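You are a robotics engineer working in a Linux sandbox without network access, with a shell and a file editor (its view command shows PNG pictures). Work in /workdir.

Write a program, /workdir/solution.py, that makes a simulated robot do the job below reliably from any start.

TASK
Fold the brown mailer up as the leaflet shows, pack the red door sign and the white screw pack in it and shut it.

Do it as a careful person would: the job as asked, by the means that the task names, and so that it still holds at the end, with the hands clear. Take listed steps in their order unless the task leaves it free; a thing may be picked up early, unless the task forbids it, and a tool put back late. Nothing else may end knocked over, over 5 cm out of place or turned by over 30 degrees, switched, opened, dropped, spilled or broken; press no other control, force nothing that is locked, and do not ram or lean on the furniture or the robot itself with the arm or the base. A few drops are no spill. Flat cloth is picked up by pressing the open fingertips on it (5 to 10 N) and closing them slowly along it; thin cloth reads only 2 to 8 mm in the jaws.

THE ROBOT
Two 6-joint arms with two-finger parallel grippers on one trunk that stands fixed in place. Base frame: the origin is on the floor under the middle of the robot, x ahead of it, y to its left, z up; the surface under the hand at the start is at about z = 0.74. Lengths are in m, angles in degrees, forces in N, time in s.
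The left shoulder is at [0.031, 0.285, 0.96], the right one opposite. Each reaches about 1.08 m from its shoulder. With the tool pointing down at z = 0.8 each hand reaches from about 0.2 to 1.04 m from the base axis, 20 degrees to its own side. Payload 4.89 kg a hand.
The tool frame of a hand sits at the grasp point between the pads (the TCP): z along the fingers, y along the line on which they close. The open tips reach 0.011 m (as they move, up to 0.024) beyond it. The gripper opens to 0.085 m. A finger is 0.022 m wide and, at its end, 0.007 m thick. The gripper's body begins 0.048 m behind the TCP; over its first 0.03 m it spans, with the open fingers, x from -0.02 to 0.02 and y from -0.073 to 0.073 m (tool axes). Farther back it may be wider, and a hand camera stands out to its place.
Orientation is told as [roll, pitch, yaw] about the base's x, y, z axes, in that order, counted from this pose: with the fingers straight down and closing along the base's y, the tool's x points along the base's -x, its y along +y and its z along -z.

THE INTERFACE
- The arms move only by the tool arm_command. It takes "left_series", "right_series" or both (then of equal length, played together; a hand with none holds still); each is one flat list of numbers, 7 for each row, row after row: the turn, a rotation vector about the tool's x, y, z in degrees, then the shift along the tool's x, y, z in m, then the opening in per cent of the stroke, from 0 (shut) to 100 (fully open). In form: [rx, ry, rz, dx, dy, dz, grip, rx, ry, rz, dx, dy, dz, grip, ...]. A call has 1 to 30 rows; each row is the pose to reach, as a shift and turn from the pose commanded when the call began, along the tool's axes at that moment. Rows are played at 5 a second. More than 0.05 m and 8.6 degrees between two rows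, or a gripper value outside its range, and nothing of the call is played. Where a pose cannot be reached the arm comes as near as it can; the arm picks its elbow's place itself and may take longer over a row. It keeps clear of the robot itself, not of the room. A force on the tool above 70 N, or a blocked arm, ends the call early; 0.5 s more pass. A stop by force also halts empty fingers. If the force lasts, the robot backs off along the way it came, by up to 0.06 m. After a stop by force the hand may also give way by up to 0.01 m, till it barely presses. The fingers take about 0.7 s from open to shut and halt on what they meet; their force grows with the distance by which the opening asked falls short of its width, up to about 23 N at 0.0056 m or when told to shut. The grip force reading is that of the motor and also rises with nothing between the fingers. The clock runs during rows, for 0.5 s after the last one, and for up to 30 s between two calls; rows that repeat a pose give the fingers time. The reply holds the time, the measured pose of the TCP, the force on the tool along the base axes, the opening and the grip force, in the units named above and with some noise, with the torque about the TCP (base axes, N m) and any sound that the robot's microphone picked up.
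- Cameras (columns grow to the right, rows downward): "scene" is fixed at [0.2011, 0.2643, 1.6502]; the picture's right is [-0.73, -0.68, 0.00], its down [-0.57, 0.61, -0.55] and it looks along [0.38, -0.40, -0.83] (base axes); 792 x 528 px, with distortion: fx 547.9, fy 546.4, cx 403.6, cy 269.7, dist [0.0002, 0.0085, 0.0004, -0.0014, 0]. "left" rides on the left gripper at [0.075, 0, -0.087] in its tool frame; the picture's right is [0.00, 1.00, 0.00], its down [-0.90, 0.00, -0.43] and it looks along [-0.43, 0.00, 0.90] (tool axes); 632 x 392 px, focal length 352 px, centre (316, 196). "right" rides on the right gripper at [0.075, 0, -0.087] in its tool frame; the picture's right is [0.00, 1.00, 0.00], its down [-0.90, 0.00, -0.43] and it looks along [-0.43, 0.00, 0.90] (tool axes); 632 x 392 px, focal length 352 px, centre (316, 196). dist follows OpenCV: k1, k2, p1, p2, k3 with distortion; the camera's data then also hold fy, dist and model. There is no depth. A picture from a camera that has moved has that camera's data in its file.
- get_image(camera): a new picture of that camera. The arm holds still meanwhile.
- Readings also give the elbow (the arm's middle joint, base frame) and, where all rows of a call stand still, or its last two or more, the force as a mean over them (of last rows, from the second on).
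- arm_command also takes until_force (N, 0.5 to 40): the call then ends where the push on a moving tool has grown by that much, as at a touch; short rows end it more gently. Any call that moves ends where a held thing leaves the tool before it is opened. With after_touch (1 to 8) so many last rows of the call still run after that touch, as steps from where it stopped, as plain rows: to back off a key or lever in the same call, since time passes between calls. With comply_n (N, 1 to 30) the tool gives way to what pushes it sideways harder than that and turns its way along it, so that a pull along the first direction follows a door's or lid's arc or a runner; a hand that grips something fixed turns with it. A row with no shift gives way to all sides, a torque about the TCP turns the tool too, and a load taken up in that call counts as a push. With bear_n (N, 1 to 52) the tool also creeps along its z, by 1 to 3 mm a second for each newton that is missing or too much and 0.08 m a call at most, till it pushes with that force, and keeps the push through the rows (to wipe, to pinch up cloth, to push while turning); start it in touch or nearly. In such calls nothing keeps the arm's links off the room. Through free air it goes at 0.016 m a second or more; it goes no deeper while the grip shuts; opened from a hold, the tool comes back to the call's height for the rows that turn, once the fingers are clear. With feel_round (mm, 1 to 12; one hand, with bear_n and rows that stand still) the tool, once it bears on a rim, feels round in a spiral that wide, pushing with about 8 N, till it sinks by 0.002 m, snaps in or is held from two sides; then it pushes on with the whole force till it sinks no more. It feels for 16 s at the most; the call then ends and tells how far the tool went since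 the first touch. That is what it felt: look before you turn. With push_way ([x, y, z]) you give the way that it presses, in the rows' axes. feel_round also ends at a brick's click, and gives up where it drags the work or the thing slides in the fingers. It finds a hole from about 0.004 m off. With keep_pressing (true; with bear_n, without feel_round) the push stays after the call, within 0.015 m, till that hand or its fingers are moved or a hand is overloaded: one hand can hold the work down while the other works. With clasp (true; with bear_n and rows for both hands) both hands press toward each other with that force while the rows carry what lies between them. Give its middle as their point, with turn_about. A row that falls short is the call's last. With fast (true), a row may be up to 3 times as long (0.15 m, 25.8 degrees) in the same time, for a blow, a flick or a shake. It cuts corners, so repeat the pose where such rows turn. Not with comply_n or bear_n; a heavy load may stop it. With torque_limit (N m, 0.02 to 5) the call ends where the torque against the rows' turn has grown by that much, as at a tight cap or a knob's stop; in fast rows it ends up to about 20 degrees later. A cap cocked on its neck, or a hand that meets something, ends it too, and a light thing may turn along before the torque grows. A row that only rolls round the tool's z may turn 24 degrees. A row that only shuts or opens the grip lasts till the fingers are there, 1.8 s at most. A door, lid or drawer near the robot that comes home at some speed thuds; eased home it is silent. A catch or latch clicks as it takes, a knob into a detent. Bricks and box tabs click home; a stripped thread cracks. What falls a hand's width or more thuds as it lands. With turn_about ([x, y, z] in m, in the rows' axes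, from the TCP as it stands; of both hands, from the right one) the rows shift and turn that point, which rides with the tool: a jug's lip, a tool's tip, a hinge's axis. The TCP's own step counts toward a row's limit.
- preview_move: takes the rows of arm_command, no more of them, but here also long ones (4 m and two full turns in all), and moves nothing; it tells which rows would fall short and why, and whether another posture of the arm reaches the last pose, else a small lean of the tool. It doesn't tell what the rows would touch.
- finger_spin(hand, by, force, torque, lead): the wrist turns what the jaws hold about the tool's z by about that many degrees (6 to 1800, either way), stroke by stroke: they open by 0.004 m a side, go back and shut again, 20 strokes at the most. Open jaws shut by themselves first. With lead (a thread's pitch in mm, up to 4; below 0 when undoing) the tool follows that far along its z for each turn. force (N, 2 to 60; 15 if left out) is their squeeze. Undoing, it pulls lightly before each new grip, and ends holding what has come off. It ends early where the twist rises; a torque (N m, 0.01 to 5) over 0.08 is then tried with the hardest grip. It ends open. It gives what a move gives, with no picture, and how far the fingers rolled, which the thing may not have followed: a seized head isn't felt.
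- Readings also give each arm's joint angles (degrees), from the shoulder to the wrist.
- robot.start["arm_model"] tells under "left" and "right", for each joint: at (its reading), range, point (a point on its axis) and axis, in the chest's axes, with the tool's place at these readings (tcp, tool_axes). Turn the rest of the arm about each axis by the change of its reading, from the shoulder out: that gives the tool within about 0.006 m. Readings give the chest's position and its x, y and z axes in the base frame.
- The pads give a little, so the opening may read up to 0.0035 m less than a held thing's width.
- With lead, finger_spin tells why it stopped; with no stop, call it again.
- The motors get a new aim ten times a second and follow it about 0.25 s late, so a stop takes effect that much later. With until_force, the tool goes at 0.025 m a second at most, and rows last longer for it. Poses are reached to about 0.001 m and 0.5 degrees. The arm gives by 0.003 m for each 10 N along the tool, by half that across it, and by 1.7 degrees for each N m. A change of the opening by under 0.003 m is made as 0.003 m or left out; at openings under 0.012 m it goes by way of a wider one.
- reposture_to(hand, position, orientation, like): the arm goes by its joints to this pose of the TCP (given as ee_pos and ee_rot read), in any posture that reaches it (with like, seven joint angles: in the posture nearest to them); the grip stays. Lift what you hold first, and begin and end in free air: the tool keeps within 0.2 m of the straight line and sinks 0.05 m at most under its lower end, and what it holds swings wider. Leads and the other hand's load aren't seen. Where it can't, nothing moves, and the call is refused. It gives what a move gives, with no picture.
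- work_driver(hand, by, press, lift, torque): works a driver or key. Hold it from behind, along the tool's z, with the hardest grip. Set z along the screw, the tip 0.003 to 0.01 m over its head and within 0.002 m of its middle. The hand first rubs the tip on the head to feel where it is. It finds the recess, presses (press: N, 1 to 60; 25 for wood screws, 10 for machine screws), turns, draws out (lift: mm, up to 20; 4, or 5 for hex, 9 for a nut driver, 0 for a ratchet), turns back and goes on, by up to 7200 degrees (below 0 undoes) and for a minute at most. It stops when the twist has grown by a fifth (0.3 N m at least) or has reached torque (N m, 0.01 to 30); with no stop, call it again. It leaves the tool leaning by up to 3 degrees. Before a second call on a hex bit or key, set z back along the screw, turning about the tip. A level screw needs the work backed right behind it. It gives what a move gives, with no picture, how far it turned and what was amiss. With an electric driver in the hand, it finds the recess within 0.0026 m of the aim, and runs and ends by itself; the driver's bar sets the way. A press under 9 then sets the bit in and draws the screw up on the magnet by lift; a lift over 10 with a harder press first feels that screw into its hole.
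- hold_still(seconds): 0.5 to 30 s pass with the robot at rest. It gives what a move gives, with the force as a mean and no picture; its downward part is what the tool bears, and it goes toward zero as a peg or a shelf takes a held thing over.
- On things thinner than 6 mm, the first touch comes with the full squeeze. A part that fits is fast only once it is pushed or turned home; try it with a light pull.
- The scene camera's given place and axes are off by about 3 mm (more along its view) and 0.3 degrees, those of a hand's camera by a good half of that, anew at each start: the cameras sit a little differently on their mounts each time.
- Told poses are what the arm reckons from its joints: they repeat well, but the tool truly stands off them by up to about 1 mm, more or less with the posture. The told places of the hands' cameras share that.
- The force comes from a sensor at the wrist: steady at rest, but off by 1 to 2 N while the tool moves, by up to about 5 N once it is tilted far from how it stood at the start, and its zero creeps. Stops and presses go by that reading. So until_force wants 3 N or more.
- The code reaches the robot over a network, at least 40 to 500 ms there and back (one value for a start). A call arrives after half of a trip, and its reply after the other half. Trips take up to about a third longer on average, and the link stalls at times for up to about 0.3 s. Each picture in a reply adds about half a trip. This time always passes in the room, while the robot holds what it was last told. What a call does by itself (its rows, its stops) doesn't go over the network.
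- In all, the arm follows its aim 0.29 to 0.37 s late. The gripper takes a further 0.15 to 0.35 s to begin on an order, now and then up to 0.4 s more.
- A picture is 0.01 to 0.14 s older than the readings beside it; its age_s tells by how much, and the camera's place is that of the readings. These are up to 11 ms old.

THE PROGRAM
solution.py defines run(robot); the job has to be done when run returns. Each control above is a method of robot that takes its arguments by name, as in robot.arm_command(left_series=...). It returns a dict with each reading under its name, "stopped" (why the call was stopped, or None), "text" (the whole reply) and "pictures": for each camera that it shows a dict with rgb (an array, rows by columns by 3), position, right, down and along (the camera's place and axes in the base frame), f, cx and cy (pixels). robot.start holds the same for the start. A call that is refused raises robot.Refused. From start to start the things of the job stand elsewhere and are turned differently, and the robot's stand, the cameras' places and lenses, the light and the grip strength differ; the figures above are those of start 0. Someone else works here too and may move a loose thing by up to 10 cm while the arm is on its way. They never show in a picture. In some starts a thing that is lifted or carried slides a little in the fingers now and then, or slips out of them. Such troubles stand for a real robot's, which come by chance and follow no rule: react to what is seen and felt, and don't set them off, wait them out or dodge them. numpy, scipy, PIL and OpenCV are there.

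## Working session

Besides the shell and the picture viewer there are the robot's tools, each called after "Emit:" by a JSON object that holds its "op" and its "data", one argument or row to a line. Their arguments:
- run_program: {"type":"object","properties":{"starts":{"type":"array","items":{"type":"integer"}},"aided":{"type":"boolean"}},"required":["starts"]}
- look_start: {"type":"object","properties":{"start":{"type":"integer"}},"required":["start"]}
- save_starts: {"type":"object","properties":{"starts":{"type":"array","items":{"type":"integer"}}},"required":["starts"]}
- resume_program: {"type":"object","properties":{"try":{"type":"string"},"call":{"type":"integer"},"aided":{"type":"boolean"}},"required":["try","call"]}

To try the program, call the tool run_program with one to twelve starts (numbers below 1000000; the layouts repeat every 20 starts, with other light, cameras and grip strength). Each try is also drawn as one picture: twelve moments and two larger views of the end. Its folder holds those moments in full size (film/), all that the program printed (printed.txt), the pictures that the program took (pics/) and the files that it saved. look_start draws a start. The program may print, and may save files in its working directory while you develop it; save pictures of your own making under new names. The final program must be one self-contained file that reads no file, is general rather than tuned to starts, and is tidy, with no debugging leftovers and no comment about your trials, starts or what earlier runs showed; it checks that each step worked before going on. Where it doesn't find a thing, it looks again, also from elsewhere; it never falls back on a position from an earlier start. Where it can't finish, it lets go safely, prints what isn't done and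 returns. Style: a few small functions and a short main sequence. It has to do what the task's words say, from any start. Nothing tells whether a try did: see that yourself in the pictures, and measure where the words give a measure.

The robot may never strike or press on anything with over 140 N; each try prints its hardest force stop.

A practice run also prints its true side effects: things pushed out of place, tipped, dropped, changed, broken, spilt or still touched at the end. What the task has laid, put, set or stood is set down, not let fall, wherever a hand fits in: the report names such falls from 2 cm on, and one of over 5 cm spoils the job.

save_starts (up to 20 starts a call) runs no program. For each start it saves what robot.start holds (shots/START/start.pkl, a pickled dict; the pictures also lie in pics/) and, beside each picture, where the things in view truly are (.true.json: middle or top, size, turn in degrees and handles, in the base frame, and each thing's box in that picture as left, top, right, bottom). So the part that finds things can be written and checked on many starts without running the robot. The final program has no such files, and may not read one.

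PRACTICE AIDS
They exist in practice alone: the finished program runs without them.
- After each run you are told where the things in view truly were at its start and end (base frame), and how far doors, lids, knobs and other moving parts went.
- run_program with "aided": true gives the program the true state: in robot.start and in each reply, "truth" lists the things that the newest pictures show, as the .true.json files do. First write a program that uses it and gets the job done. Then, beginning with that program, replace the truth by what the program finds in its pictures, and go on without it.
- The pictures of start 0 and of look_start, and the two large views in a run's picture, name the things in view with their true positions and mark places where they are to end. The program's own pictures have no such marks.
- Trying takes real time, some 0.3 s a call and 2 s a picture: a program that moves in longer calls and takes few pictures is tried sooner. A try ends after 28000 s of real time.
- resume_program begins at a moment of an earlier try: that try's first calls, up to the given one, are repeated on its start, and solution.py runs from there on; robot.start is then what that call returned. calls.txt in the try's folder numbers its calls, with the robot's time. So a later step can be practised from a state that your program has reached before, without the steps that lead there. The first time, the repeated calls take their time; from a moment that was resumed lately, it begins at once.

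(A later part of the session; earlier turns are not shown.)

```bash
cd /workdir/dev; ls -la; cat mk.sh; wc -l *.py; cat a_core.py
```

```text
total 188
drwxr-xr-x 2 agent agent  4096 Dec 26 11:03 .
drwxr-xr-x 8 agent agent  4096 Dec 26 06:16 ..
-rw-r--r-- 1 agent agent  6022 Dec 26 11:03 a_core.py
-rw-r--r-- 1 agent agent  2892 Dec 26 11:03 b_model.py
-rw-r--r-- 1 agent agent 10236 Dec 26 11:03 c_vision.py
-rw-r--r-- 1 agent agent  4937 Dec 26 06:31 check.py
-rw-r--r-- 1 agent agent 14654 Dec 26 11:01 d_steps.py
-rw-r--r-- 1 agent agent 14419 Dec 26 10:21 d_steps_v1.py
-rw-r--r-- 1 agent agent  3265 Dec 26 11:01 dry.py
-rw-r--r-- 1 agent agent  1182 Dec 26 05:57 e1.py
-rw-r--r-- 1 agent agent  4090 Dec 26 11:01 e_main.py
-rwxr-xr-x 1 agent agent   239 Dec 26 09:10 lg.sh
-rw-r--r-- 1 agent agent  1188 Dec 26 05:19 lib0.py
-rw-r--r-- 1 agent agent  4747 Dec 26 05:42 lib1.py
-rw-r--r-- 1 agent agent  2543 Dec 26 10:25 m_truth.py
-rwxr-xr-x 1 agent agent   171 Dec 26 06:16 mk.sh
-rw-r--r-- 1 agent agent   434 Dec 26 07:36 r1.py
-rw-r--r-- 1 agent agent   637 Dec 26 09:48 r2.py
-rw-r--r-- 1 agent agent   192 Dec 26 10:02 r3.py
-rw-r--r-- 1 agent agent   832 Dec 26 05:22 rect.py
-rw-r--r-- 1 agent agent   980 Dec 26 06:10 t1.py
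-rw-r--r-- 1 agent agent  1301 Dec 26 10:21 t10.py
-rw-r--r-- 1 agent agent  1490 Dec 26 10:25 t11.py
-rw-r--r-- 1 agent agent  1584 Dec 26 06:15 t2.py
-rw-r--r-- 1 agent agent  1425 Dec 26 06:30 t3.py
-rw-r--r-- 1 agent agent   686 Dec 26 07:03 t4.py
-rw-r--r-- 1 agent agent   782 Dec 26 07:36 t5.py
-rw-r--r-- 1 agent agent   483 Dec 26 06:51 t6.py
-rw-r--r-- 1 agent agent   676 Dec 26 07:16 t7.py
-rw-r--r-- 1 agent agent   754 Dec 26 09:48 t8.py
-rw-r--r-- 1 agent agent  1630 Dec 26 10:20 t9.py
-rw-r--r-- 1 agent agent   438 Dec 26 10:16 v1.py
-rw-r--r-- 1 agent agent  1077 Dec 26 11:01 vis0.py
-rw-r--r-- 1 agent agent  1443 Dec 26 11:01 vis1.py
-rw-r--r-- 1 agent agent  1162 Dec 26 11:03 vis2.py
-rw-r--r-- 1 agent agent  2873 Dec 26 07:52 z_dbg.py
#!/bin/bash
# usage: mk.sh parts...
cd /workdir/dev; cat a_core.py b_model.py "$@" z_dbg.py > ../solution.py; python3 -m py_compile ../solution.py && wc -l ../solution.py
  148 a_core.py
   59 b_model.py
  183 c_vision.py
   84 check.py
  288 d_steps.py
  284 d_steps_v1.py
   59 dry.py
   25 e1.py
   90 e_main.py
   24 lib0.py
   77 lib1.py
   47 m_truth.py
   22 r1.py
   22 r2.py
    9 r3.py
   14 rect.py
   14 t1.py
   21 t10.py
   22 t11.py
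   23 t2.py
   27 t3.py
   11 t4.py
   16 t5.py
    8 t6.py
   12 t7.py
   16 t8.py
   27 t9.py
    9 v1.py
   16 vis0.py
   20 vis1.py
   19 vis2.py
   47 z_dbg.py
 1743 total
"""Fold a roll-end mailer, pack a door sign and a screw pack in it and shut it.

Lengths are in mm and angles in degrees. The mailer's frame has its origin on the table under the
middle of the mailer's floor: u runs to the right, v toward the lid, h up. Azimuths count from +u.
A `side` is +1 for the right hand and -1 for the left; moves are written for the right and mirrored.
"""
import re
from collections import namedtuple
from contextlib import contextmanager

import cv2
import numpy as np
from scipy import ndimage, optimize
from scipy.spatial.transform import Rotation

HAND = {1: "right", -1: "left"}
CARD = 2.7                # thickness of the card
MID = CARD / 2            # height of the creases' axes over the table


class Failed(Exception):
    """A step did not work and cannot be made good."""


def vec(*a):
    return np.array(a, float)


def sin(deg):
    return np.sin(np.radians(deg))


def cos(deg):
    return np.cos(np.radians(deg))


def turn(axis, deg):
    return Rotation.from_rotvec(np.asarray(axis, float) * deg, degrees=True).as_matrix()


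def yawed(deg):
    return turn((0, 0, 1), deg)


def heading(az):
    return vec(cos(az), sin(az), 0)


# ---------------------------------------------------------------- moving the hands

def tip_reach(gap):
    """How far the fingertips stand beyond the TCP at this opening."""
    return 23.8 - 0.95 * (56.9 - np.sqrt(57.15 ** 2 - (gap / 2 - 5) ** 2))


def attitude(out=0, back=0, cam=-90):
    """Tool axes with the wrist leaning toward +u by `out` and toward +v by `back`, the camera at azimuth `cam`."""
    return turn((-back, out, 0), 1) @ np.c_[heading(cam), heading(cam - 90), (0, 0, -1)]


class Frame:
    """A place and turn on the table."""

    def __init__(self, x, y, z, yaw):
        self.origin, self.yaw, self.axes = vec(x, y, z), yaw, yawed(yaw)

    def world(self, p):
        return np.asarray(p, float) @ self.axes.T + self.origin

    def local(self, p):
        return (p - self.origin) @ self.axes

    def pose(self, side, point, axes, gap=0, at=(0, 0)):
        """TCP pose that puts the spot `at` (tool x, y) of the fingertips' plane on `point`."""
        mirror = np.diag([side, 1, 1])
        tcp = np.asarray(point, float) - axes @ vec(*at, tip_reach(gap))
        return self.world(mirror @ tcp), self.axes @ mirror @ axes @ np.diag([1, side, 1]), gap


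class Arms:
    """Plays waypoints (TCP, axes, opening) and keeps track of the commanded poses."""

    def __init__(self, robot):
        self.robot, self.reading, self.heard = robot, robot.start, ""
        self.aim = {s: self.measured(s) for s in HAND}

    def measured(self, side):
        r, hand = self.reading, HAND[side]
        axes = Rotation.from_euler("xyz", r[hand + "_ee_rot"], degrees=True).as_matrix() @ np.diag([-1, 1, -1])
        return vec(*r[hand + "_ee_pos"]) * 1000, axes, float(np.clip(r[hand + "_width"] * 1000, 0, 85))

    def force(self, side):
        return vec(*self.reading[HAND[side] + "_force"])

    def rows(self, paths, step):
        """Cut the hands' waypoints into rows that are played together."""
        last, rows = {s: self.aim[s] for s in paths}, {s: [] for s in paths}
        for k in range(max(map(len, paths.values()))):
            goal = {s: path[min(k, len(path) - 1)] for s, path in paths.items()}
            spin = {s: Rotation.from_matrix(last[s][1].T @ goal[s][1]).as_rotvec(degrees=True) for s in paths}
            n = int(np.ceil(max(max(np.linalg.norm(goal[s][0] - last[s][0]) / step, np.linalg.norm(spin[s]) / 8, 0.5)
                                for s in paths)))
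            for s in paths:
                (p, axes, gap), (p1, _, gap1) = last[s], goal[s]
                rows[s] += [(p + (p1 - p) * t, axes @ turn(spin[s], t), gap + (gap1 - gap) * t)
                            for t in np.arange(1, n + 1) / n]
            last = goal
        return rows

    def move(self, paths, step=40, **options):
        """Move the hands {side: waypoints} by at most `step` a row; tells why the move was stopped, if it was."""
        rows = self.rows(paths, step)
        for first in range(0, len(rows[next(iter(rows))]), 30):
            series = {}
            for s in rows:
                p0, axes0, _ = self.aim[s]
                series[HAND[s] + "_series"] = [
                    float(x) for p, axes, gap in rows[s][first:first + 30]
                    for x in (*Rotation.from_matrix(axes0.T @ axes).as_rotvec(degrees=True),
                              *(axes0.T @ (p - p0) / 1000), np.clip(gap / 0.85, 0, 100))]
                self.aim[s] = rows[s][first:first + 30][-1]
            self.reading = self.robot.arm_command(**series, **options)
            DBG.reply(self, rows)  #DBG
            self.heard += "".join(re.findall("heard: .*", self.reading["text"]))
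            why = self.reading["stopped"]
            if "out of reach" in self.reading["text"]:
                why = "a place is out of reach"
            if why:
                meant, self.aim = self.aim, {s: self.measured(s)[:2] + self.aim[s][2:] for s in HAND}
                if "until_force" in options and self.reading["stopped"]:
                    return why
                if "left the tool" not in why:
                    raise Failed("a move was stopped: " + why)
                done = first + np.argmin(sum(np.linalg.norm([p - self.aim[s][0] for p, _, _ in rows[s][first:first + 30]],
                                                            axis=1) for s in rows))
                return self.move({s: rows[s][done:] if s in rows else [meant[s]] for s in HAND}, step * 1.01, **options)
        return None

    def go(self, side, *waypoints, **options):
        return self.move({side: waypoints}, **options)

    def shifted(self, side, shift, gap=None):
        p, axes, old_gap = self.aim[side]
        return p + shift, axes, old_gap if gap is None else gap

    def wait(self, seconds):
        self.reading = self.robot.hold_still(seconds=seconds)
        DBG.reply(self, {})  #DBG
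```

```bash
cd /workdir/dev; cat b_model.py; cat c_vision.py
```

```text
# ---------------------------------------------------------------- the mailer's shape

def both_halves(outline):
    return outline + [(-u, v) for u, v in outline[::-1]]


def build_panels():
    """Panels of the blank, parents first: name -> (parent, point of its crease, azimuth it extends to, outline)."""
    ear = [(95, 62), (145, 62), (148.5, 66), (148.5, 99), (123, 113), (95, 115)]
    panels = {
        "floor": (None, (0, 0), 0, both_halves([(98.3, -59), (98.3, 59)])),
        "front": ("floor", (0, -59), -90, both_halves([(5, -107), (12, -117.6), (95, -117.6), (95, -59)])),
        "back": ("floor", (0, 59), 90, both_halves([(95, 59), (95, 118)])),
        "lid": ("back", (0, 118), 90, both_halves([(87, 118), (87, 232.4)])),
        "tuck": ("lid", (0, 232.4), 90, both_halves([(82.5, 232.4), (82, 266), (76, 279), (64, 284.6)]))}
    for side, hand in HAND.items():
        for name, parent, u, outline in (
                ("front ear", "front", 95, [(u, -v) for u, v in ear]),
                ("back ear", "back", 95, ear),
                ("wing", "lid", 87, [(87, 120), (97, 122), (108, 128), (120, 140), (131, 157), (136.5, 168),
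                                     (136.5, 208), (87, 226)]),
                ("outer", "floor", 98.3, [(98.3, -59.5), (157.4, -59.5), (157.4, 59.5), (98.3, 59.5)]),
                ("top", hand + " outer", 157.4, [(157.4, -57), (164.1, -57), (164.1, 57), (157.4, 57)]),
                ("inner", hand + " top", 164.1, [(164.1, -56.5), (220, -53.5), (220, 53.5), (164.1, 56.5)])):
            panels[hand + " " + name] = (parent, (side * u, 0), 90 - 90 * side, [(side * a, b) for a, b in outline])
    return panels


PANELS = build_panels()


def placed_panels(folds):
    """Turn and shift of each panel in the mailer's frame, for these fold angles."""
    placed = {None: (np.eye(3), np.zeros(3))}
    for name, (parent, crease, az, _) in PANELS.items():
        axes, shift = placed[parent]
        fold, pivot = turn(heading(az - 90), folds.get(name, 0)), vec(*crease, MID)
        placed[name] = axes @ fold, shift + axes @ (pivot - fold @ pivot)
    del placed[None]
    return placed


def faces(box, folds):
    """Outlines of both faces of every panel, in the base frame."""
    return [box.world(np.array([(*p, h) for p in PANELS[name][3]]) @ axes.T + shift)
            for name, (axes, shift) in placed_panels(folds).items() for h in (0, CARD)]


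Thing = namedtuple("Thing", "name length width height span cam")   # span: what the jaws close on; cam: see attitude
SIGN = Thing("door sign", 130, 52, 16, 52, 0)
PACK = Thing("screw pack", 60, 40, 17, 60, -90)


def corners(place, thing, h=0, band=(-0.5, 0.5)):
    """Corners of a thing's outline at height h, or of a band along it."""
    u, (v0, v1) = thing.length / 2, thing.width * vec(*band)
    return place.world([(-u, v0, h), (u, v0, h), (u, v1, h), (-u, v1, h)])


# ---------------------------------------------------------------- seeing

def filled(shape, outlines):
    mask = np.zeros(shape, np.uint8)
    for outline in outlines:
        cv2.fillPoly(mask, [np.round(outline * 16).astype(np.int32)], 1, shift=4)
    return mask


def sampled(image, pixels):
    return ndimage.map_coordinates(image, (pixels[..., 1], pixels[..., 0]), order=1)


class View:
    """A hand camera's picture as maps of evidence: +1 where a colour is, -1 where it is not, 0 under the gripper."""

    def __init__(self, picture, side, gap):
        self.side, self.focal, self.centre = side, picture["f"], vec(picture["cx"], picture["cy"])
        self.told = vec(*picture["position"]) * 1000, np.c_[picture["right"], picture["down"], picture["along"]]
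        self.mount(np.zeros(6))
        red, green, blue = np.log(cv2.GaussianBlur(picture["rgb"].astype(np.float32), (0, 0), 0.8) + 4).transpose(2, 0, 1)
        fingers = vec((2, 215), (48, 225), (55, 283), (130, 295), (290, 400), (0, 400)) + (gap * 1.45, 0)
        self.clear = 1.0 - filled(red.shape, [fingers * (s, 1) + (self.centre[0], 0) for s in (1, -1)] if gap > 5 else
                                  [np.r_[fingers, fingers[::-1] * (-1, 1)] + (self.centre[0], 0)])
        lit = (self.clear > 0) & (green > np.percentile(green, 90) - 0.8)
        grey = lit & (red - blue < np.percentile((red - blue)[lit], 45))
        ruddy, yellow = red - green - np.median((red - green)[grey]), green - blue - np.median((green - blue)[grey])
        self.warmth = np.clip(ruddy + yellow, -0.1, 0.45)
        card = np.clip((ruddy + yellow - 0.21) / 0.07, -1, 1)
        card[(ruddy - yellow > 0.15) | (yellow - ruddy > 0.33)] = -1
        reds = cv2.morphologyEx(np.uint8((ruddy - yellow > 0.2) & (ruddy > 0.25)), cv2.MORPH_OPEN, np.ones((3, 3)))
        blots = cv2.findContours(reds * np.uint8(self.clear), cv2.RETR_EXTERNAL, cv2.CHAIN_APPROX_SIMPLE)[0]
        self.card = card * self.clear
        self.red = (filled(red.shape, map(cv2.convexHull, blots)) * 2.0 - 1) * self.clear
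        self.teal = np.clip((-ruddy - 0.25) / 0.1, -1, 1) * self.clear
        self.pale = np.clip(blue - np.median(blue[lit]), -0.4, 0.4) * self.clear

    def mount(self, error):
        """Correct the camera's told place by a shift along its axes and a turn about them."""
        position, axes = self.told
        self.position, self.axes = position + axes @ error[:3], axes @ turn(error[3:], 1)

    def pixels(self, points):
        p = (points - self.position) @ self.axes
        return self.centre + self.focal * p[..., :2] / np.maximum(p[..., 2:], 1)


class Plan:
    """A square grid on a level plane, on which pictures and shapes are compared as a camera sees them."""

    def __init__(self, middle, cell, cells):
        self.middle, self.cell, self.cells = middle, cell, cells

    def points(self, margin=0):
        steps = np.arange(-self.cells - margin, self.cells + margin + 1) * self.cell
        return self.middle + np.dstack(np.meshgrid(steps, steps, 0))

    def evidence(self, view, image, margin=0):
        return sampled(image, view.pixels(self.points(margin))).astype(np.float32)

    def shadow(self, view, outlines):
        rays = [outline - view.position for outline in outlines]
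        hits = [view.position + ray * (self.middle[2] - view.position[2]) / np.minimum(ray[:, 2:], -1) for ray in rays]
        return filled((2 * self.cells + 1,) * 2, [(hit - self.middle)[:, :2] / self.cell + self.cells for hit in hits])


def match(views, layers, start, plan, reach, turns):
    """Shift and turn `start` to where its `layers` {evidence: outlines} best cover the pictures.

    Gives the score, that frame, and the share of the first layer that was seen there."""
    margin, best = int(reach / plan.cell), (-np.inf,)
    seen = [{kind: plan.evidence(view, getattr(view, kind), margin) for kind in layers(start)} for view in views]
    for yaw in start.yaw + np.asarray(turns):
        scores, shapes = 0, []
        for view, evidence in zip(views, seen):
            for kind, outlines in layers(Frame(*start.origin, yaw)).items():
                shape = np.float32(plan.shadow(view, outlines))
                fringe = cv2.dilate(shape, np.ones((5, 5))) - shape
                scores += cv2.matchTemplate(np.dstack((evidence[kind], np.maximum(evidence[kind], 0))),
                                            np.dstack((shape, -0.5 * fringe)), cv2.TM_CCORR)
                shapes.append((evidence[kind], shape))
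        _, score, _, (i, j) = cv2.minMaxLoc(scores)
        if score > best[0]:
            share = max((image[j:, i:][:len(shape), :len(shape)] * shape).sum() / max(shape.sum(), 1)
                        for image, shape in shapes[::len(evidence)])
            best = score, Frame(*start.origin + vec(i - margin, j - margin, 0) * plan.cell, yaw), share
    return best


def find_thing(views, thing, around, reach):
    """Place of the sign or the pack within `reach` of a frame, or None."""
    def layers(place):
        if thing is SIGN:
            return {"red": [corners(place, thing, h) for h in (0, thing.height / 2, thing.height)]}
        return {"teal": [corners(place, thing, thing.height, (-0.5, -0.25))],
                "pale": [corners(place, thing, thing.height, (-0.25, 0.5))]}
    place = around
    for cell, reach, turns in ((4, reach, range(0, 360, 10)), (2, 12, range(-12, 13, 3)), (1, 4, range(-3, 4))):
        plan = Plan(place.origin + (0, 0, thing.height), cell, int(thing.length * 0.7 / cell))
        _, place, share = match(views, layers, place, plan, reach, turns)
    return place if share > 0.3 else None


def find_mailer(views, box, before, expected, reach, turns):
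    """Rough place and fold angles of the mailer, whose panels may have gone from `before` to `expected`; or None."""
    def slid(box, folds, reach, turns):
        return *match(views, lambda frame: {"card": faces(frame, folds)}, box, Plan(box.origin, 4, 85), reach, turns), folds
    states = [before, {**before, **expected}] if expected else [before]
    _, box, _, folds = max((slid(box, folds, reach, turns) for folds in states), key=lambda found: found[0])
    _, box, share, _ = slid(box, folds, 40, range(-4, 5, 2))
    plan = Plan(box.origin, 2, 170)
    seen = [plan.evidence(view, view.card) for view in views]

    def score(folds):
        return (sum((plan.shadow(view, faces(box, folds)) * evidence).sum() for view, evidence in zip(views, seen))
                - 1.5 * sum(abs(folds.get(name, 0) - angle) for name, angle in expected.items()))
    for name in list(expected) * 2:
        angles = np.linspace(before.get(name, 0), expected[name], 9)
        folds = max(({**folds, name: angle} for angle in angles), key=score)
    return (box, folds) if share > 0.4 else None


def rim_points(box, folds):
    """Points every few mm along the panels' edges, and the edges' directions there."""
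    outlines = faces(box, folds)
    starts = np.concatenate(outlines)
    edges = np.concatenate([np.roll(outline, -1, 0) for outline in outlines]) - starts
    counts = np.round(np.linalg.norm(edges, axis=1) / 5.07).astype(int)
    index = np.repeat(np.arange(len(counts)), counts)
    shares = np.concatenate([(np.arange(n) + 0.5) / n for n in counts])
    return starts[index] + edges[index] * shares[:, None], edges[index] / np.linalg.norm(edges[index], axis=1)[:, None]


def silhouette_edges(view, box, folds, reach):
    """Which rim points lie on the mailer's silhouette, its normals there, and where the picture shows the edge."""
    points, along = rim_points(box, folds)
    pixels = view.pixels(points)
    normals = (view.pixels(points + along) - pixels)[:, ::-1] * (1, -1)
    normals /= np.linalg.norm(normals, axis=1)[:, None] + 1e-9
    mask = filled(np.multiply(view.card.shape, 3), [view.pixels(outline) * 3 for outline in faces(box, folds)])

    def across(steps):
        return pixels[:, None] + normals[:, None] * vec(*steps)[:, None]
    normals *= np.where(sampled(mask, across([0.7]) * 3), -1, 1)
    inside = sampled(mask, across((-3, -0.7, 0.7, 2, 4)) * 3)
    steps = np.arange(-reach - 2, reach + 2.1, 0.5)
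    profile = sampled(view.warmth, across(steps))
    drop = profile[:, :-8] + profile[:, 2:-6] - profile[:, 6:-2] - profile[:, 8:]
    peak = np.argmax(drop * (1 - 0.3 * (steps[4:-4] / reach) ** 2), axis=1)
    slope = np.maximum(-np.diff(profile), 0) * (np.abs(np.arange(len(steps) - 1) - peak[:, None] - 3.5) < 4)
    offset = (slope * (steps[1:] - 0.25)).sum(1) / (slope.sum(1) + 1e-9)
    good = ((inside == (1, 1, 0, 0, 0)).all(1) & (drop.max(1) > 0.25)
            & (sampled(view.clear, across((-4, 4))) > 0.9).all(1))
    return good, normals[good], (pixels + normals * offset[:, None])[good]


def fit_mailer(views, box, folds, loose, calibrate=False):
    """Refine the mailer's place and its `loose` angles, and the cameras' mounts if asked, on the silhouette's edges."""
    start = vec(*box.origin[:2], box.yaw, *[folds.get(name, 0) for name in loose], *[0] * 12 * calibrate)
    doubt = vec(100, 100, 50, *[3] * len(loose), *[0.5, 0.5, 0.5, 0.05, 0.05, 0.05] * 2 * calibrate)

    def state(x):
        for view in views if calibrate else ():
            view.mount(x[-12:-6] if view.side > 0 else x[-6:])
        return Frame(x[0], x[1], box.origin[2], x[2]), {**folds, **dict(zip(loose, x[3:]))}

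    def misfit(x, edges):
        points = rim_points(*state(x))[0]
        return np.concatenate([((view.pixels(points[good]) - found) * normals).sum(1)
                               for view, (good, normals, found) in zip(views, edges)])
    x = start
    for reach in (14, 10, 7, 5, 3, 3):
        edges = [silhouette_edges(view, *state(x), reach) for view in views]
        errors = misfit(x, edges)
        slopes = np.array([(misfit(x + step, edges) - errors) / 0.01 for step in np.eye(len(x)) * 0.01]).T
        change = np.zeros(len(x))
        for _ in range(5):
            weighted = slopes.T / (1 + (4 * (errors + slopes @ change) / reach) ** 2)
            change = np.linalg.solve(weighted @ slopes + np.diag(doubt ** -2), (start - x) / doubt ** 2 - weighted @ errors)
        x = x + change
    return *state(x), {1: x[-12:-6], -1: x[-6:]}
```

```bash
cd /workdir/dev; cat d_steps.py
```

```text
# ---------------------------------------------------------------- folding

def on_arc(crease, az, radius, angle):
    """Point on the outer face of a panel that extends toward `az` when flat and is folded by `angle`."""
    return (vec(*crease, MID) + heading(az) * (radius * cos(angle) + MID * sin(angle))
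            + vec(0, 0, radius * sin(angle) - MID * cos(angle)))


def park(job):
    """Raise the hands and take them to where their cameras see the mailer from both sides."""
    paths = {}
    for side in HAND:
        p, axes, gap = job.arms.aim[side]
        paths[side] = [(vec(p[0], p[1], max(p[2], job.box.origin[2] + 100)), axes, gap),
                       job.box.pose(side, (185, 20, 305), attitude(10, 12))]
    job.arms.move(paths)


@contextmanager
def held_down(job, side, point, axes, gap, force, way_in=(0, 0, 100), spot=11):
    """Press the card on the table with one hand while the other works."""
    arms, box = job.arms, job.box

    def at(offset):
        return box.pose(side, vec(*point) + offset, axes, gap, (spot, 0))
    arms.go(side, at(way_in), at((0, 0, 0.7 * way_in[2])), at((0, 0, 8)))
    free = arms.force(side)
    arms.go(side, at((0, 0, 0)), at((0, 0, -force / 2.6)), step=4)
    DBG.show("hold", job)  #DBG
    if (arms.force(side) - free)[2] < force / 2:
        raise Failed("the holding hand does not bear on the card")
    yield
    arms.go(side, at((0, 0, -5)), at((0, 0, 3)), at((0, 0, 0.7 * way_in[2])), at(way_in), step=25)


def push_until(job, side, way, force, reach, step):
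    """Creep along `way` till the push has grown to `force`; gives the distance gone."""
    arms, gone, push = job.arms, 0, 0
    free = arms.force(side)
    while push < 0.85 * force:
        stride = step if push < 2 else np.clip((force - push) / 3.5, 0.5, 3)
        gone += stride
        if gone > reach:
            raise Failed("nothing was felt where the card should be")
        arms.go(side, arms.shifted(side, way * stride))
        push = (free - arms.force(side)) @ way
    return gone


def kink(job, side, crease, az, radius, facing, top, push):
    """Lift a flat panel by the grip of a pad on its edge that looks toward `facing`, so that it stays raised."""
    arms, rim, gap = job.arms, heading(facing), 56
    axes = attitude(8 * cos(facing), 8 * sin(facing), 0 if facing else -90)

    def at(out, angle, lift):
        point = on_arc(crease, az, radius, angle) + turn(heading(az - 90), angle) @ rim * out + vec(0, 0, lift)
        return job.box.pose(side, point, axes, gap, (0, np.sign(axes[:, 1] @ rim) * gap / 2))
    inward = -job.box.axes @ (rim * (side, 1, 1))
    arms.go(side, *[at(4, 0, lift) for lift in (100, 20, 8, 3, 2, 2)])
    free = arms.force(side)
    floor = 2 - push_until(job, side, vec(0, 0, -1), 1.8, 5, 0.8)
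    out, angle = 4 - push_until(job, side, inward, push, 14, 2), 0
    DBG.show("edge", job)  #DBG
    for goal in top * vec(0.05, 0.12, 0.22, 0.35, 0.55, 0.78, 1):
        felt = (free - arms.force(side)) @ (inward * cos(angle) - vec(0, 0, sin(angle)))
        if felt < 3:
            raise Failed("the edge slipped off the pad")
        out -= np.clip((push + 2 - felt) / 5, -0.5, 1)
        arms.go(side, *[at(out, a, floor) for a in np.linspace(angle, goal, 4)[1:]])
        angle = goal
        DBG.show("kink%d" % angle, job)  #DBG
    arms.go(side, at(out + 8, top - 8, 0), at(out + 18, top - 20, 0), at(out + 18, top - 20, 40), step=10)
    DBG.show("released", job)  #DBG


def sweep(job, side, way_in, way_out, step=10):
    """Fold a panel far over along these poses and give the crease time to take its set."""
    job.arms.go(side, *way_in, step=step)
    DBG.show("swept", job)  #DBG
    job.arms.wait(6)
    job.arms.go(side, *way_out, step=1.5 * step)
    DBG.show("released", job)  #DBG


def slide(job, goal):
    """Press on both side flaps and draw the mailer over the table."""
    def both(share, h):
        frame = Frame(*job.box.origin + (goal.origin - job.box.origin) * share, job.box.yaw + (goal.yaw - job.box.yaw) * share)
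        return {side: frame.pose(side, (175, 0, CARD + h), attitude(15, 0, 0), 85, (11, 0)) for side in HAND}
    for step, stations in ((40, [both(0, 120), both(0, 8)]), (4, [both(0, 0), both(0, -4)]),
                           (8, [both(share, -4) for share in np.linspace(0, 1, 9)]), (10, [both(1, 30)])):
        job.arms.move({side: [station[side] for station in stations] for side in HAND}, step)
        DBG.show('slide', job)  #DBG
    job.box = goal


def raise_front(job, side):
    def at(angle, radius=44):
        lean = attitude(np.interp(angle, (60, 120), (0, 18)), np.interp(angle, (60, 120), (-28, -21.4)))
        return job.box.pose(side, on_arc((43, -59), -90, radius, angle), lean, 0, (-11, 0))
    with held_down(job, -side, (0, 21, CARD), attitude(31, -16), 0, 50, (40, -60, 55)):
        job.arms.go(side, job.box.pose(side, (120, -110, 180), attitude(0, -8, -45), 56))
        kink(job, side, (43, -59), -90, 58.6, -90, 57, 12.5)
        job.arms.go(side, job.box.pose(side, (43, -140, 70), attitude(0, -28), 0, (-11, 0)), at(10, 80))
        sweep(job, side, [at(a) for a in (17, 30, 50, 70, 90, 110, 130, 142, 152)], [at(a) for a in (135, 115, 95, 70)])
        job.arms.go(side, job.box.pose(side, (130, -110, 140), attitude(10, -15)))


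def lift_tuck(job, side):
    with held_down(job, -side, (10, 122, CARD), attitude(32, -8.5, -15), 85, 40):
        kink(job, side, (0, 232.4), 90, 52.2, 90, 57, 11.5)
        job.arms.go(side, job.box.pose(side, (170, 220, 150), attitude(0, 0, 0), 56))


def raise_back(job, side):
    """Get under the raised tuck flap and fold the back wall far over by it."""
    def at(angle, extra=0):
        point = on_arc((20, 59), 90, np.interp(angle, (140, 172), (209, 202)) + extra, angle)
        return job.box.pose(side, point, attitude(0, np.interp(angle, (60, 160), (18, -10))), 0, (11, 0))
    with held_down(job, -side, (180, 0, CARD), attitude(20, 0, 0), 85, 38):
        job.arms.go(side, job.box.pose(side, (100, 240, 150), attitude()), at(14, 28), at(3, 18))
        sweep(job, side, [at(a) for a in (1, 10, 20, 30, 42, 55, 70, 85, 100, 112, 124, 136, 148, 160, 171)],
              [at(a) for a in (160, 148, 136, 124, 112, 100, 85, 70)], 14)
        job.arms.go(side, job.box.pose(side, (200, 140, 250), attitude()))


def fold_ear(job, side, end):
    """Fold the front (`end` -1) or back (+1) ear of a side in. It is pushed low down, or the wall would give way."""
    outs, backs = ((50, 48, 42, 21), (0, 0, 0, -21)) if end > 0 else ((18, 32, 40, 24), (-18, -15, 0, 14))

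    def at(angle, h, radius=40):
        out, back, off = (np.interp(angle, (0, 45, 90, 155), values) for values in (outs, backs, (12, 11, 6, 11)))
        point = vec(95, 59 * end, h) + radius * heading(-end * angle) + off * heading(end * (90 - angle))
        return job.box.pose(side, point, attitude(out, back))
    job.arms.go(side, at(-15, 90, 100), at(-25, 30, 72), at(-25, 12))
    sweep(job, side, [at(a, np.interp(a, (100, 148), (12, 8))) for a in (0, 20, 40, 60, 80, 100, 120, 135, 148)],
          [at(a, 8) for a in (135, 120, 100, 80, 60)])
    job.arms.go(side, at(60, 50, 70))


def fold_ears(job, side):
    with held_down(job, -side, (180, 0, CARD), attitude(20, 0, 0), 85, 38):
        for end in (1, -1):
            fold_ear(job, side, end)


def roll_side(job, side):
    """Raise a side wall, roll its inner wall over the ears and press it down till the tabs are in their slots."""
    arms, box = job.arms, job.box

    def tip(u, h, lean, gap, tilt=7):
        """Pose by the lowest corner of the finger that is nearer to the mailer's middle."""
        return box.pose(side, (u, tilt - 15, h), turn((0, 1, 0), lean) @ attitude(0, -tilt), gap, (11, gap / 2))

    def palm(h, lean, gap, u=95):
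        """Pose by the lowest edge of the palm, which presses on the wall's ridge."""
        axes = turn((0, 1, 0), lean) @ attitude(0, -38)
        return box.pose(side, (u, -30 + 0.2 * max(64 - h, 0), h) + axes[:, 2] * (49 + tip_reach(gap)), axes, gap, (17, 0))
    with held_down(job, -side, (40, -2, CARD), attitude(22, -5, 0), 0, 34, (20, -55, 72)):
        kink(job, side, (161, 0), 0, 59, 0, 75, 9.5)
        arms.go(side, tip(235, 90, 30, 0), tip(226, 9, 30, 0))
        arms.go(side, tip(200, 11, 30, 0), tip(181, 29, 30, 0), tip(168, 49, 30, 0), tip(149, 66, 30, 0), tip(129, 77, 30, 80),
                tip(107, 84, 30, 80, 15), tip(84, 83, 30, 80, 25), tip(66, 77, 30, 80, 33), tip(58, 67, 28, 80, 38), step=8)
        arms.go(side, tip(58, 65, 26, 47, 38), tip(56, 52, 22, 48, 38), tip(53, 40, 19, 49, 38), step=8)
        DBG.show('roll', job)  #DBG
        arms.go(side, palm(72, 19, 49, 93.5), palm(69, 11, 32, 93.5), palm(67, 4, 17, 94), step=3)
        arms.heard = ""
        loose = [palm(66, 0, 0)] * 4, [palm(64, 0, 14, 99.5)] * 3 + [palm(50, 0, 14, 99.5)] * 4
        firm = [palm(50, 0, 0)] * 4 + [palm(40, 0, 0)] * 8
        for press in [*loose, firm] * 4:
            arms.go(side, *press, step=3)
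            DBG.show('press', job)  #DBG
            if arms.heard.count("click") >= 2:
                break
        else:
            raise Failed("the tabs did not click into their slots")
        arms.go(side, palm(64, 0, 14, 97), palm(70, 0, 26), step=6)
        arms.go(side, palm(150, 0, 26))


def on_lid(lid, point):
    """Place of a point (u, v, along the lid) of the upright lid when the lid is folded by `lid`."""
    return vec(0, 59, 60.4) + turn((1, 0, 0), lid) @ point


def on_tuck(lid, tuck, u, along, off):
    """Place of the point `off` outside the tuck flap's middle plane and `along` from its crease."""
    return on_lid(lid, vec(u, 0, 114.4) + turn((1, 0, 0), tuck) @ vec(0, off, along))


def floor_held(job, side):
    return held_down(job, side, (14, -10, CARD), attitude(7, -23), 0, 38, (10, -42, 100))


def wall_held(job, side, force):
    """Press on the outer edge of a side wall, which leaves the lid free."""
    return held_down(job, side, (99.6, -15, 61.8), attitude(25, 0, 0), 0, force, (30, 0, 60), -4)


def fold_wing(job, side):
    def at(angle, radius=43, along=52):
        out, back, off, lid = (np.interp(angle, (0, 45, 90, 135, 175), values) for values in (
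            (50, 48, 42, 28, 15), (0, 0, -10, -32, -45), (12, 11, 6, 8, 8), (7, 12, 8, 1, -3)))
        point = vec(87, 0, along) + radius * heading(-angle) + off * heading(90 - angle)
        return job.box.pose(side, on_lid(lid, point), attitude(out, back))
    with floor_held(job, -side):
        job.arms.go(side, job.box.pose(side, (220, 60, 170), attitude(40)), at(-22, 90), at(-25))
        sweep(job, side, [at(a) for a in (0, 20, 40, 60, 80, 100, 120, 140, 157)], [at(a) for a in (140, 120, 100, 80, 60)])
        job.arms.go(side, at(60, 100, 90))


def fold_tuck(job, side):
    """Take the tuck flap by its faces, bend it and with it lean the lid back, out of the way of the packing."""
    def at(lid, tuck, gap, along=20):
        return job.box.pose(side, on_tuck(lid, tuck, 30, along, 0), attitude(0, -lid - tuck, 0), gap)
    with wall_held(job, -side, 30):
        job.arms.go(side, at(3, 27, 80, 110), at(3, 27, 80))
        job.arms.go(side, *[at(3, 27, 0)] * 5)
        DBG.show('pinched', job)  #DBG
        sweep(job, side, [at(3 - 55 * t, 27 + 83 * t, 0) for t in np.linspace(0, 1, 7)[1:]],
              [at(-42, 88, 0), at(-30, 62, 0), *[at(-30, 62, 60)] * 4, at(-30, 62, 60, 90)])


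def carry(job, thing, goal, way):
    """Pick a thing up, take it along `way` (places in the goal's frame) and set it down at the goal's origin."""
    arms, place = job.arms, job.inspect(thing)
    side = 1 if place.origin[1] < job.box.origin[1] else -1

    def at(frame, h, gap, v=0):
        ways = [Frame(*frame.world((0, v, 0)), frame.yaw + half).pose(side, (0, 0, h), attitude(0, 0, thing.cam), thing.span)
                for half in (0, 180)]
        return max(ways, key=lambda pose: pose[1][:, 0] @ (-1, -side, 0))[:2] + (gap,)

    def check_grip():
        DBG.show('grip', job)  #DBG
        if abs(arms.measured(side)[2] - thing.span) > 5:
            raise Failed("the %s is not in the fingers" % thing.name)
    arms.go(side, at(place, 110, 85), at(place, 30, 85))
    if arms.go(side, at(place, 6, 85), step=5, until_force=8):
        raise Failed("the fingers came down on something")
    arms.go(side, *[at(place, 6, 0)] * 5)
    check_grip()
    arms.go(side, at(place, 20, 0), at(place, way[0][1], 0), *[at(goal, h, 0, v) for v, h in way], at(goal, 20, 0), step=25)
    check_grip()
    arms.go(side, at(goal, 4.5, 0), step=3, until_force=4)
    DBG.show('down', job)  #DBG
    arms.go(side, *[arms.shifted(side, 0, thing.span + 6)] * 4)
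    arms.go(side, at(goal, 30, thing.span + 6), *[at(goal, h, thing.span + 6, v) for v, h in way[::-1]], step=15)


def pack(job, thing, v, h):
    carry(job, thing, Frame(*job.box.world((0, v, h)), job.box.yaw), ((-70 - v, 86 - h), (0, 82 - h)))


def push_sign_back(job, side):
    def at(v, h):
        return job.box.pose(side, (0, v, h), attitude(0, 8), 0, (-11, 0))
    with wall_held(job, -side, 15):
        job.arms.go(side, at(-29, 100), at(-29, 25))
        job.arms.go(side, at(-29, 9), at(-2, 9), at(-8, 9), step=6)
        DBG.show('pushed', job)  #DBG
        job.arms.go(side, at(-8, 100))


def shut_lid(job, side):
    """Close the lid with one finger on it and one on its tuck flap, which is bent in behind the front wall."""
    arms, box = job.arms, job.box

    def by_tuck(lid, tuck, off):
        return box.pose(side, on_tuck(lid, tuck, -30, 33, off), attitude(0, lid / 2, 0), 49, (0, 24.5))

    def by_lid(lid, lean=0, gap=60, off=MID):
        return box.pose(side, on_lid(lid, vec(-30, off, 81.4)), attitude(0, lean, 0), gap, (0, -gap / 2))

    def by_both(lid, tuck):
        return by_lid(lid, 90 - lid - tuck / 2, 2 * (33 * cos(tuck / 2) + MID * sin(tuck / 2)))
    with wall_held(job, -side, 38):
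        arms.go(side, box.pose(side, (30, 40, 260), attitude(0, -15, 0), 49), by_tuck(-30, 62, 50), by_tuck(-34, 62, 20))
        arms.go(side, by_tuck(-25, 62, 12), by_tuck(-5, 66, 6), by_tuck(10, 76, 3), by_both(22, 90), by_both(35, 90),
                by_both(45, 90), *[by_both(48, 110)] * 4, step=8)
        DBG.show('lid48', job)  #DBG
        arms.go(side, by_both(58, 110), by_both(64, 110), *[by_both(68.5, 110)] * 2, step=5)
        DBG.show('lid68', job)  #DBG
        arms.go(side, by_lid(70, -25, 55), by_lid(76, -10), by_lid(83), by_lid(88), by_lid(94), step=4)
        DBG.show('lid94', job)  #DBG
        arms.wait(5)
        arms.go(side, by_lid(90, off=5), by_lid(90, off=80), step=15)
```

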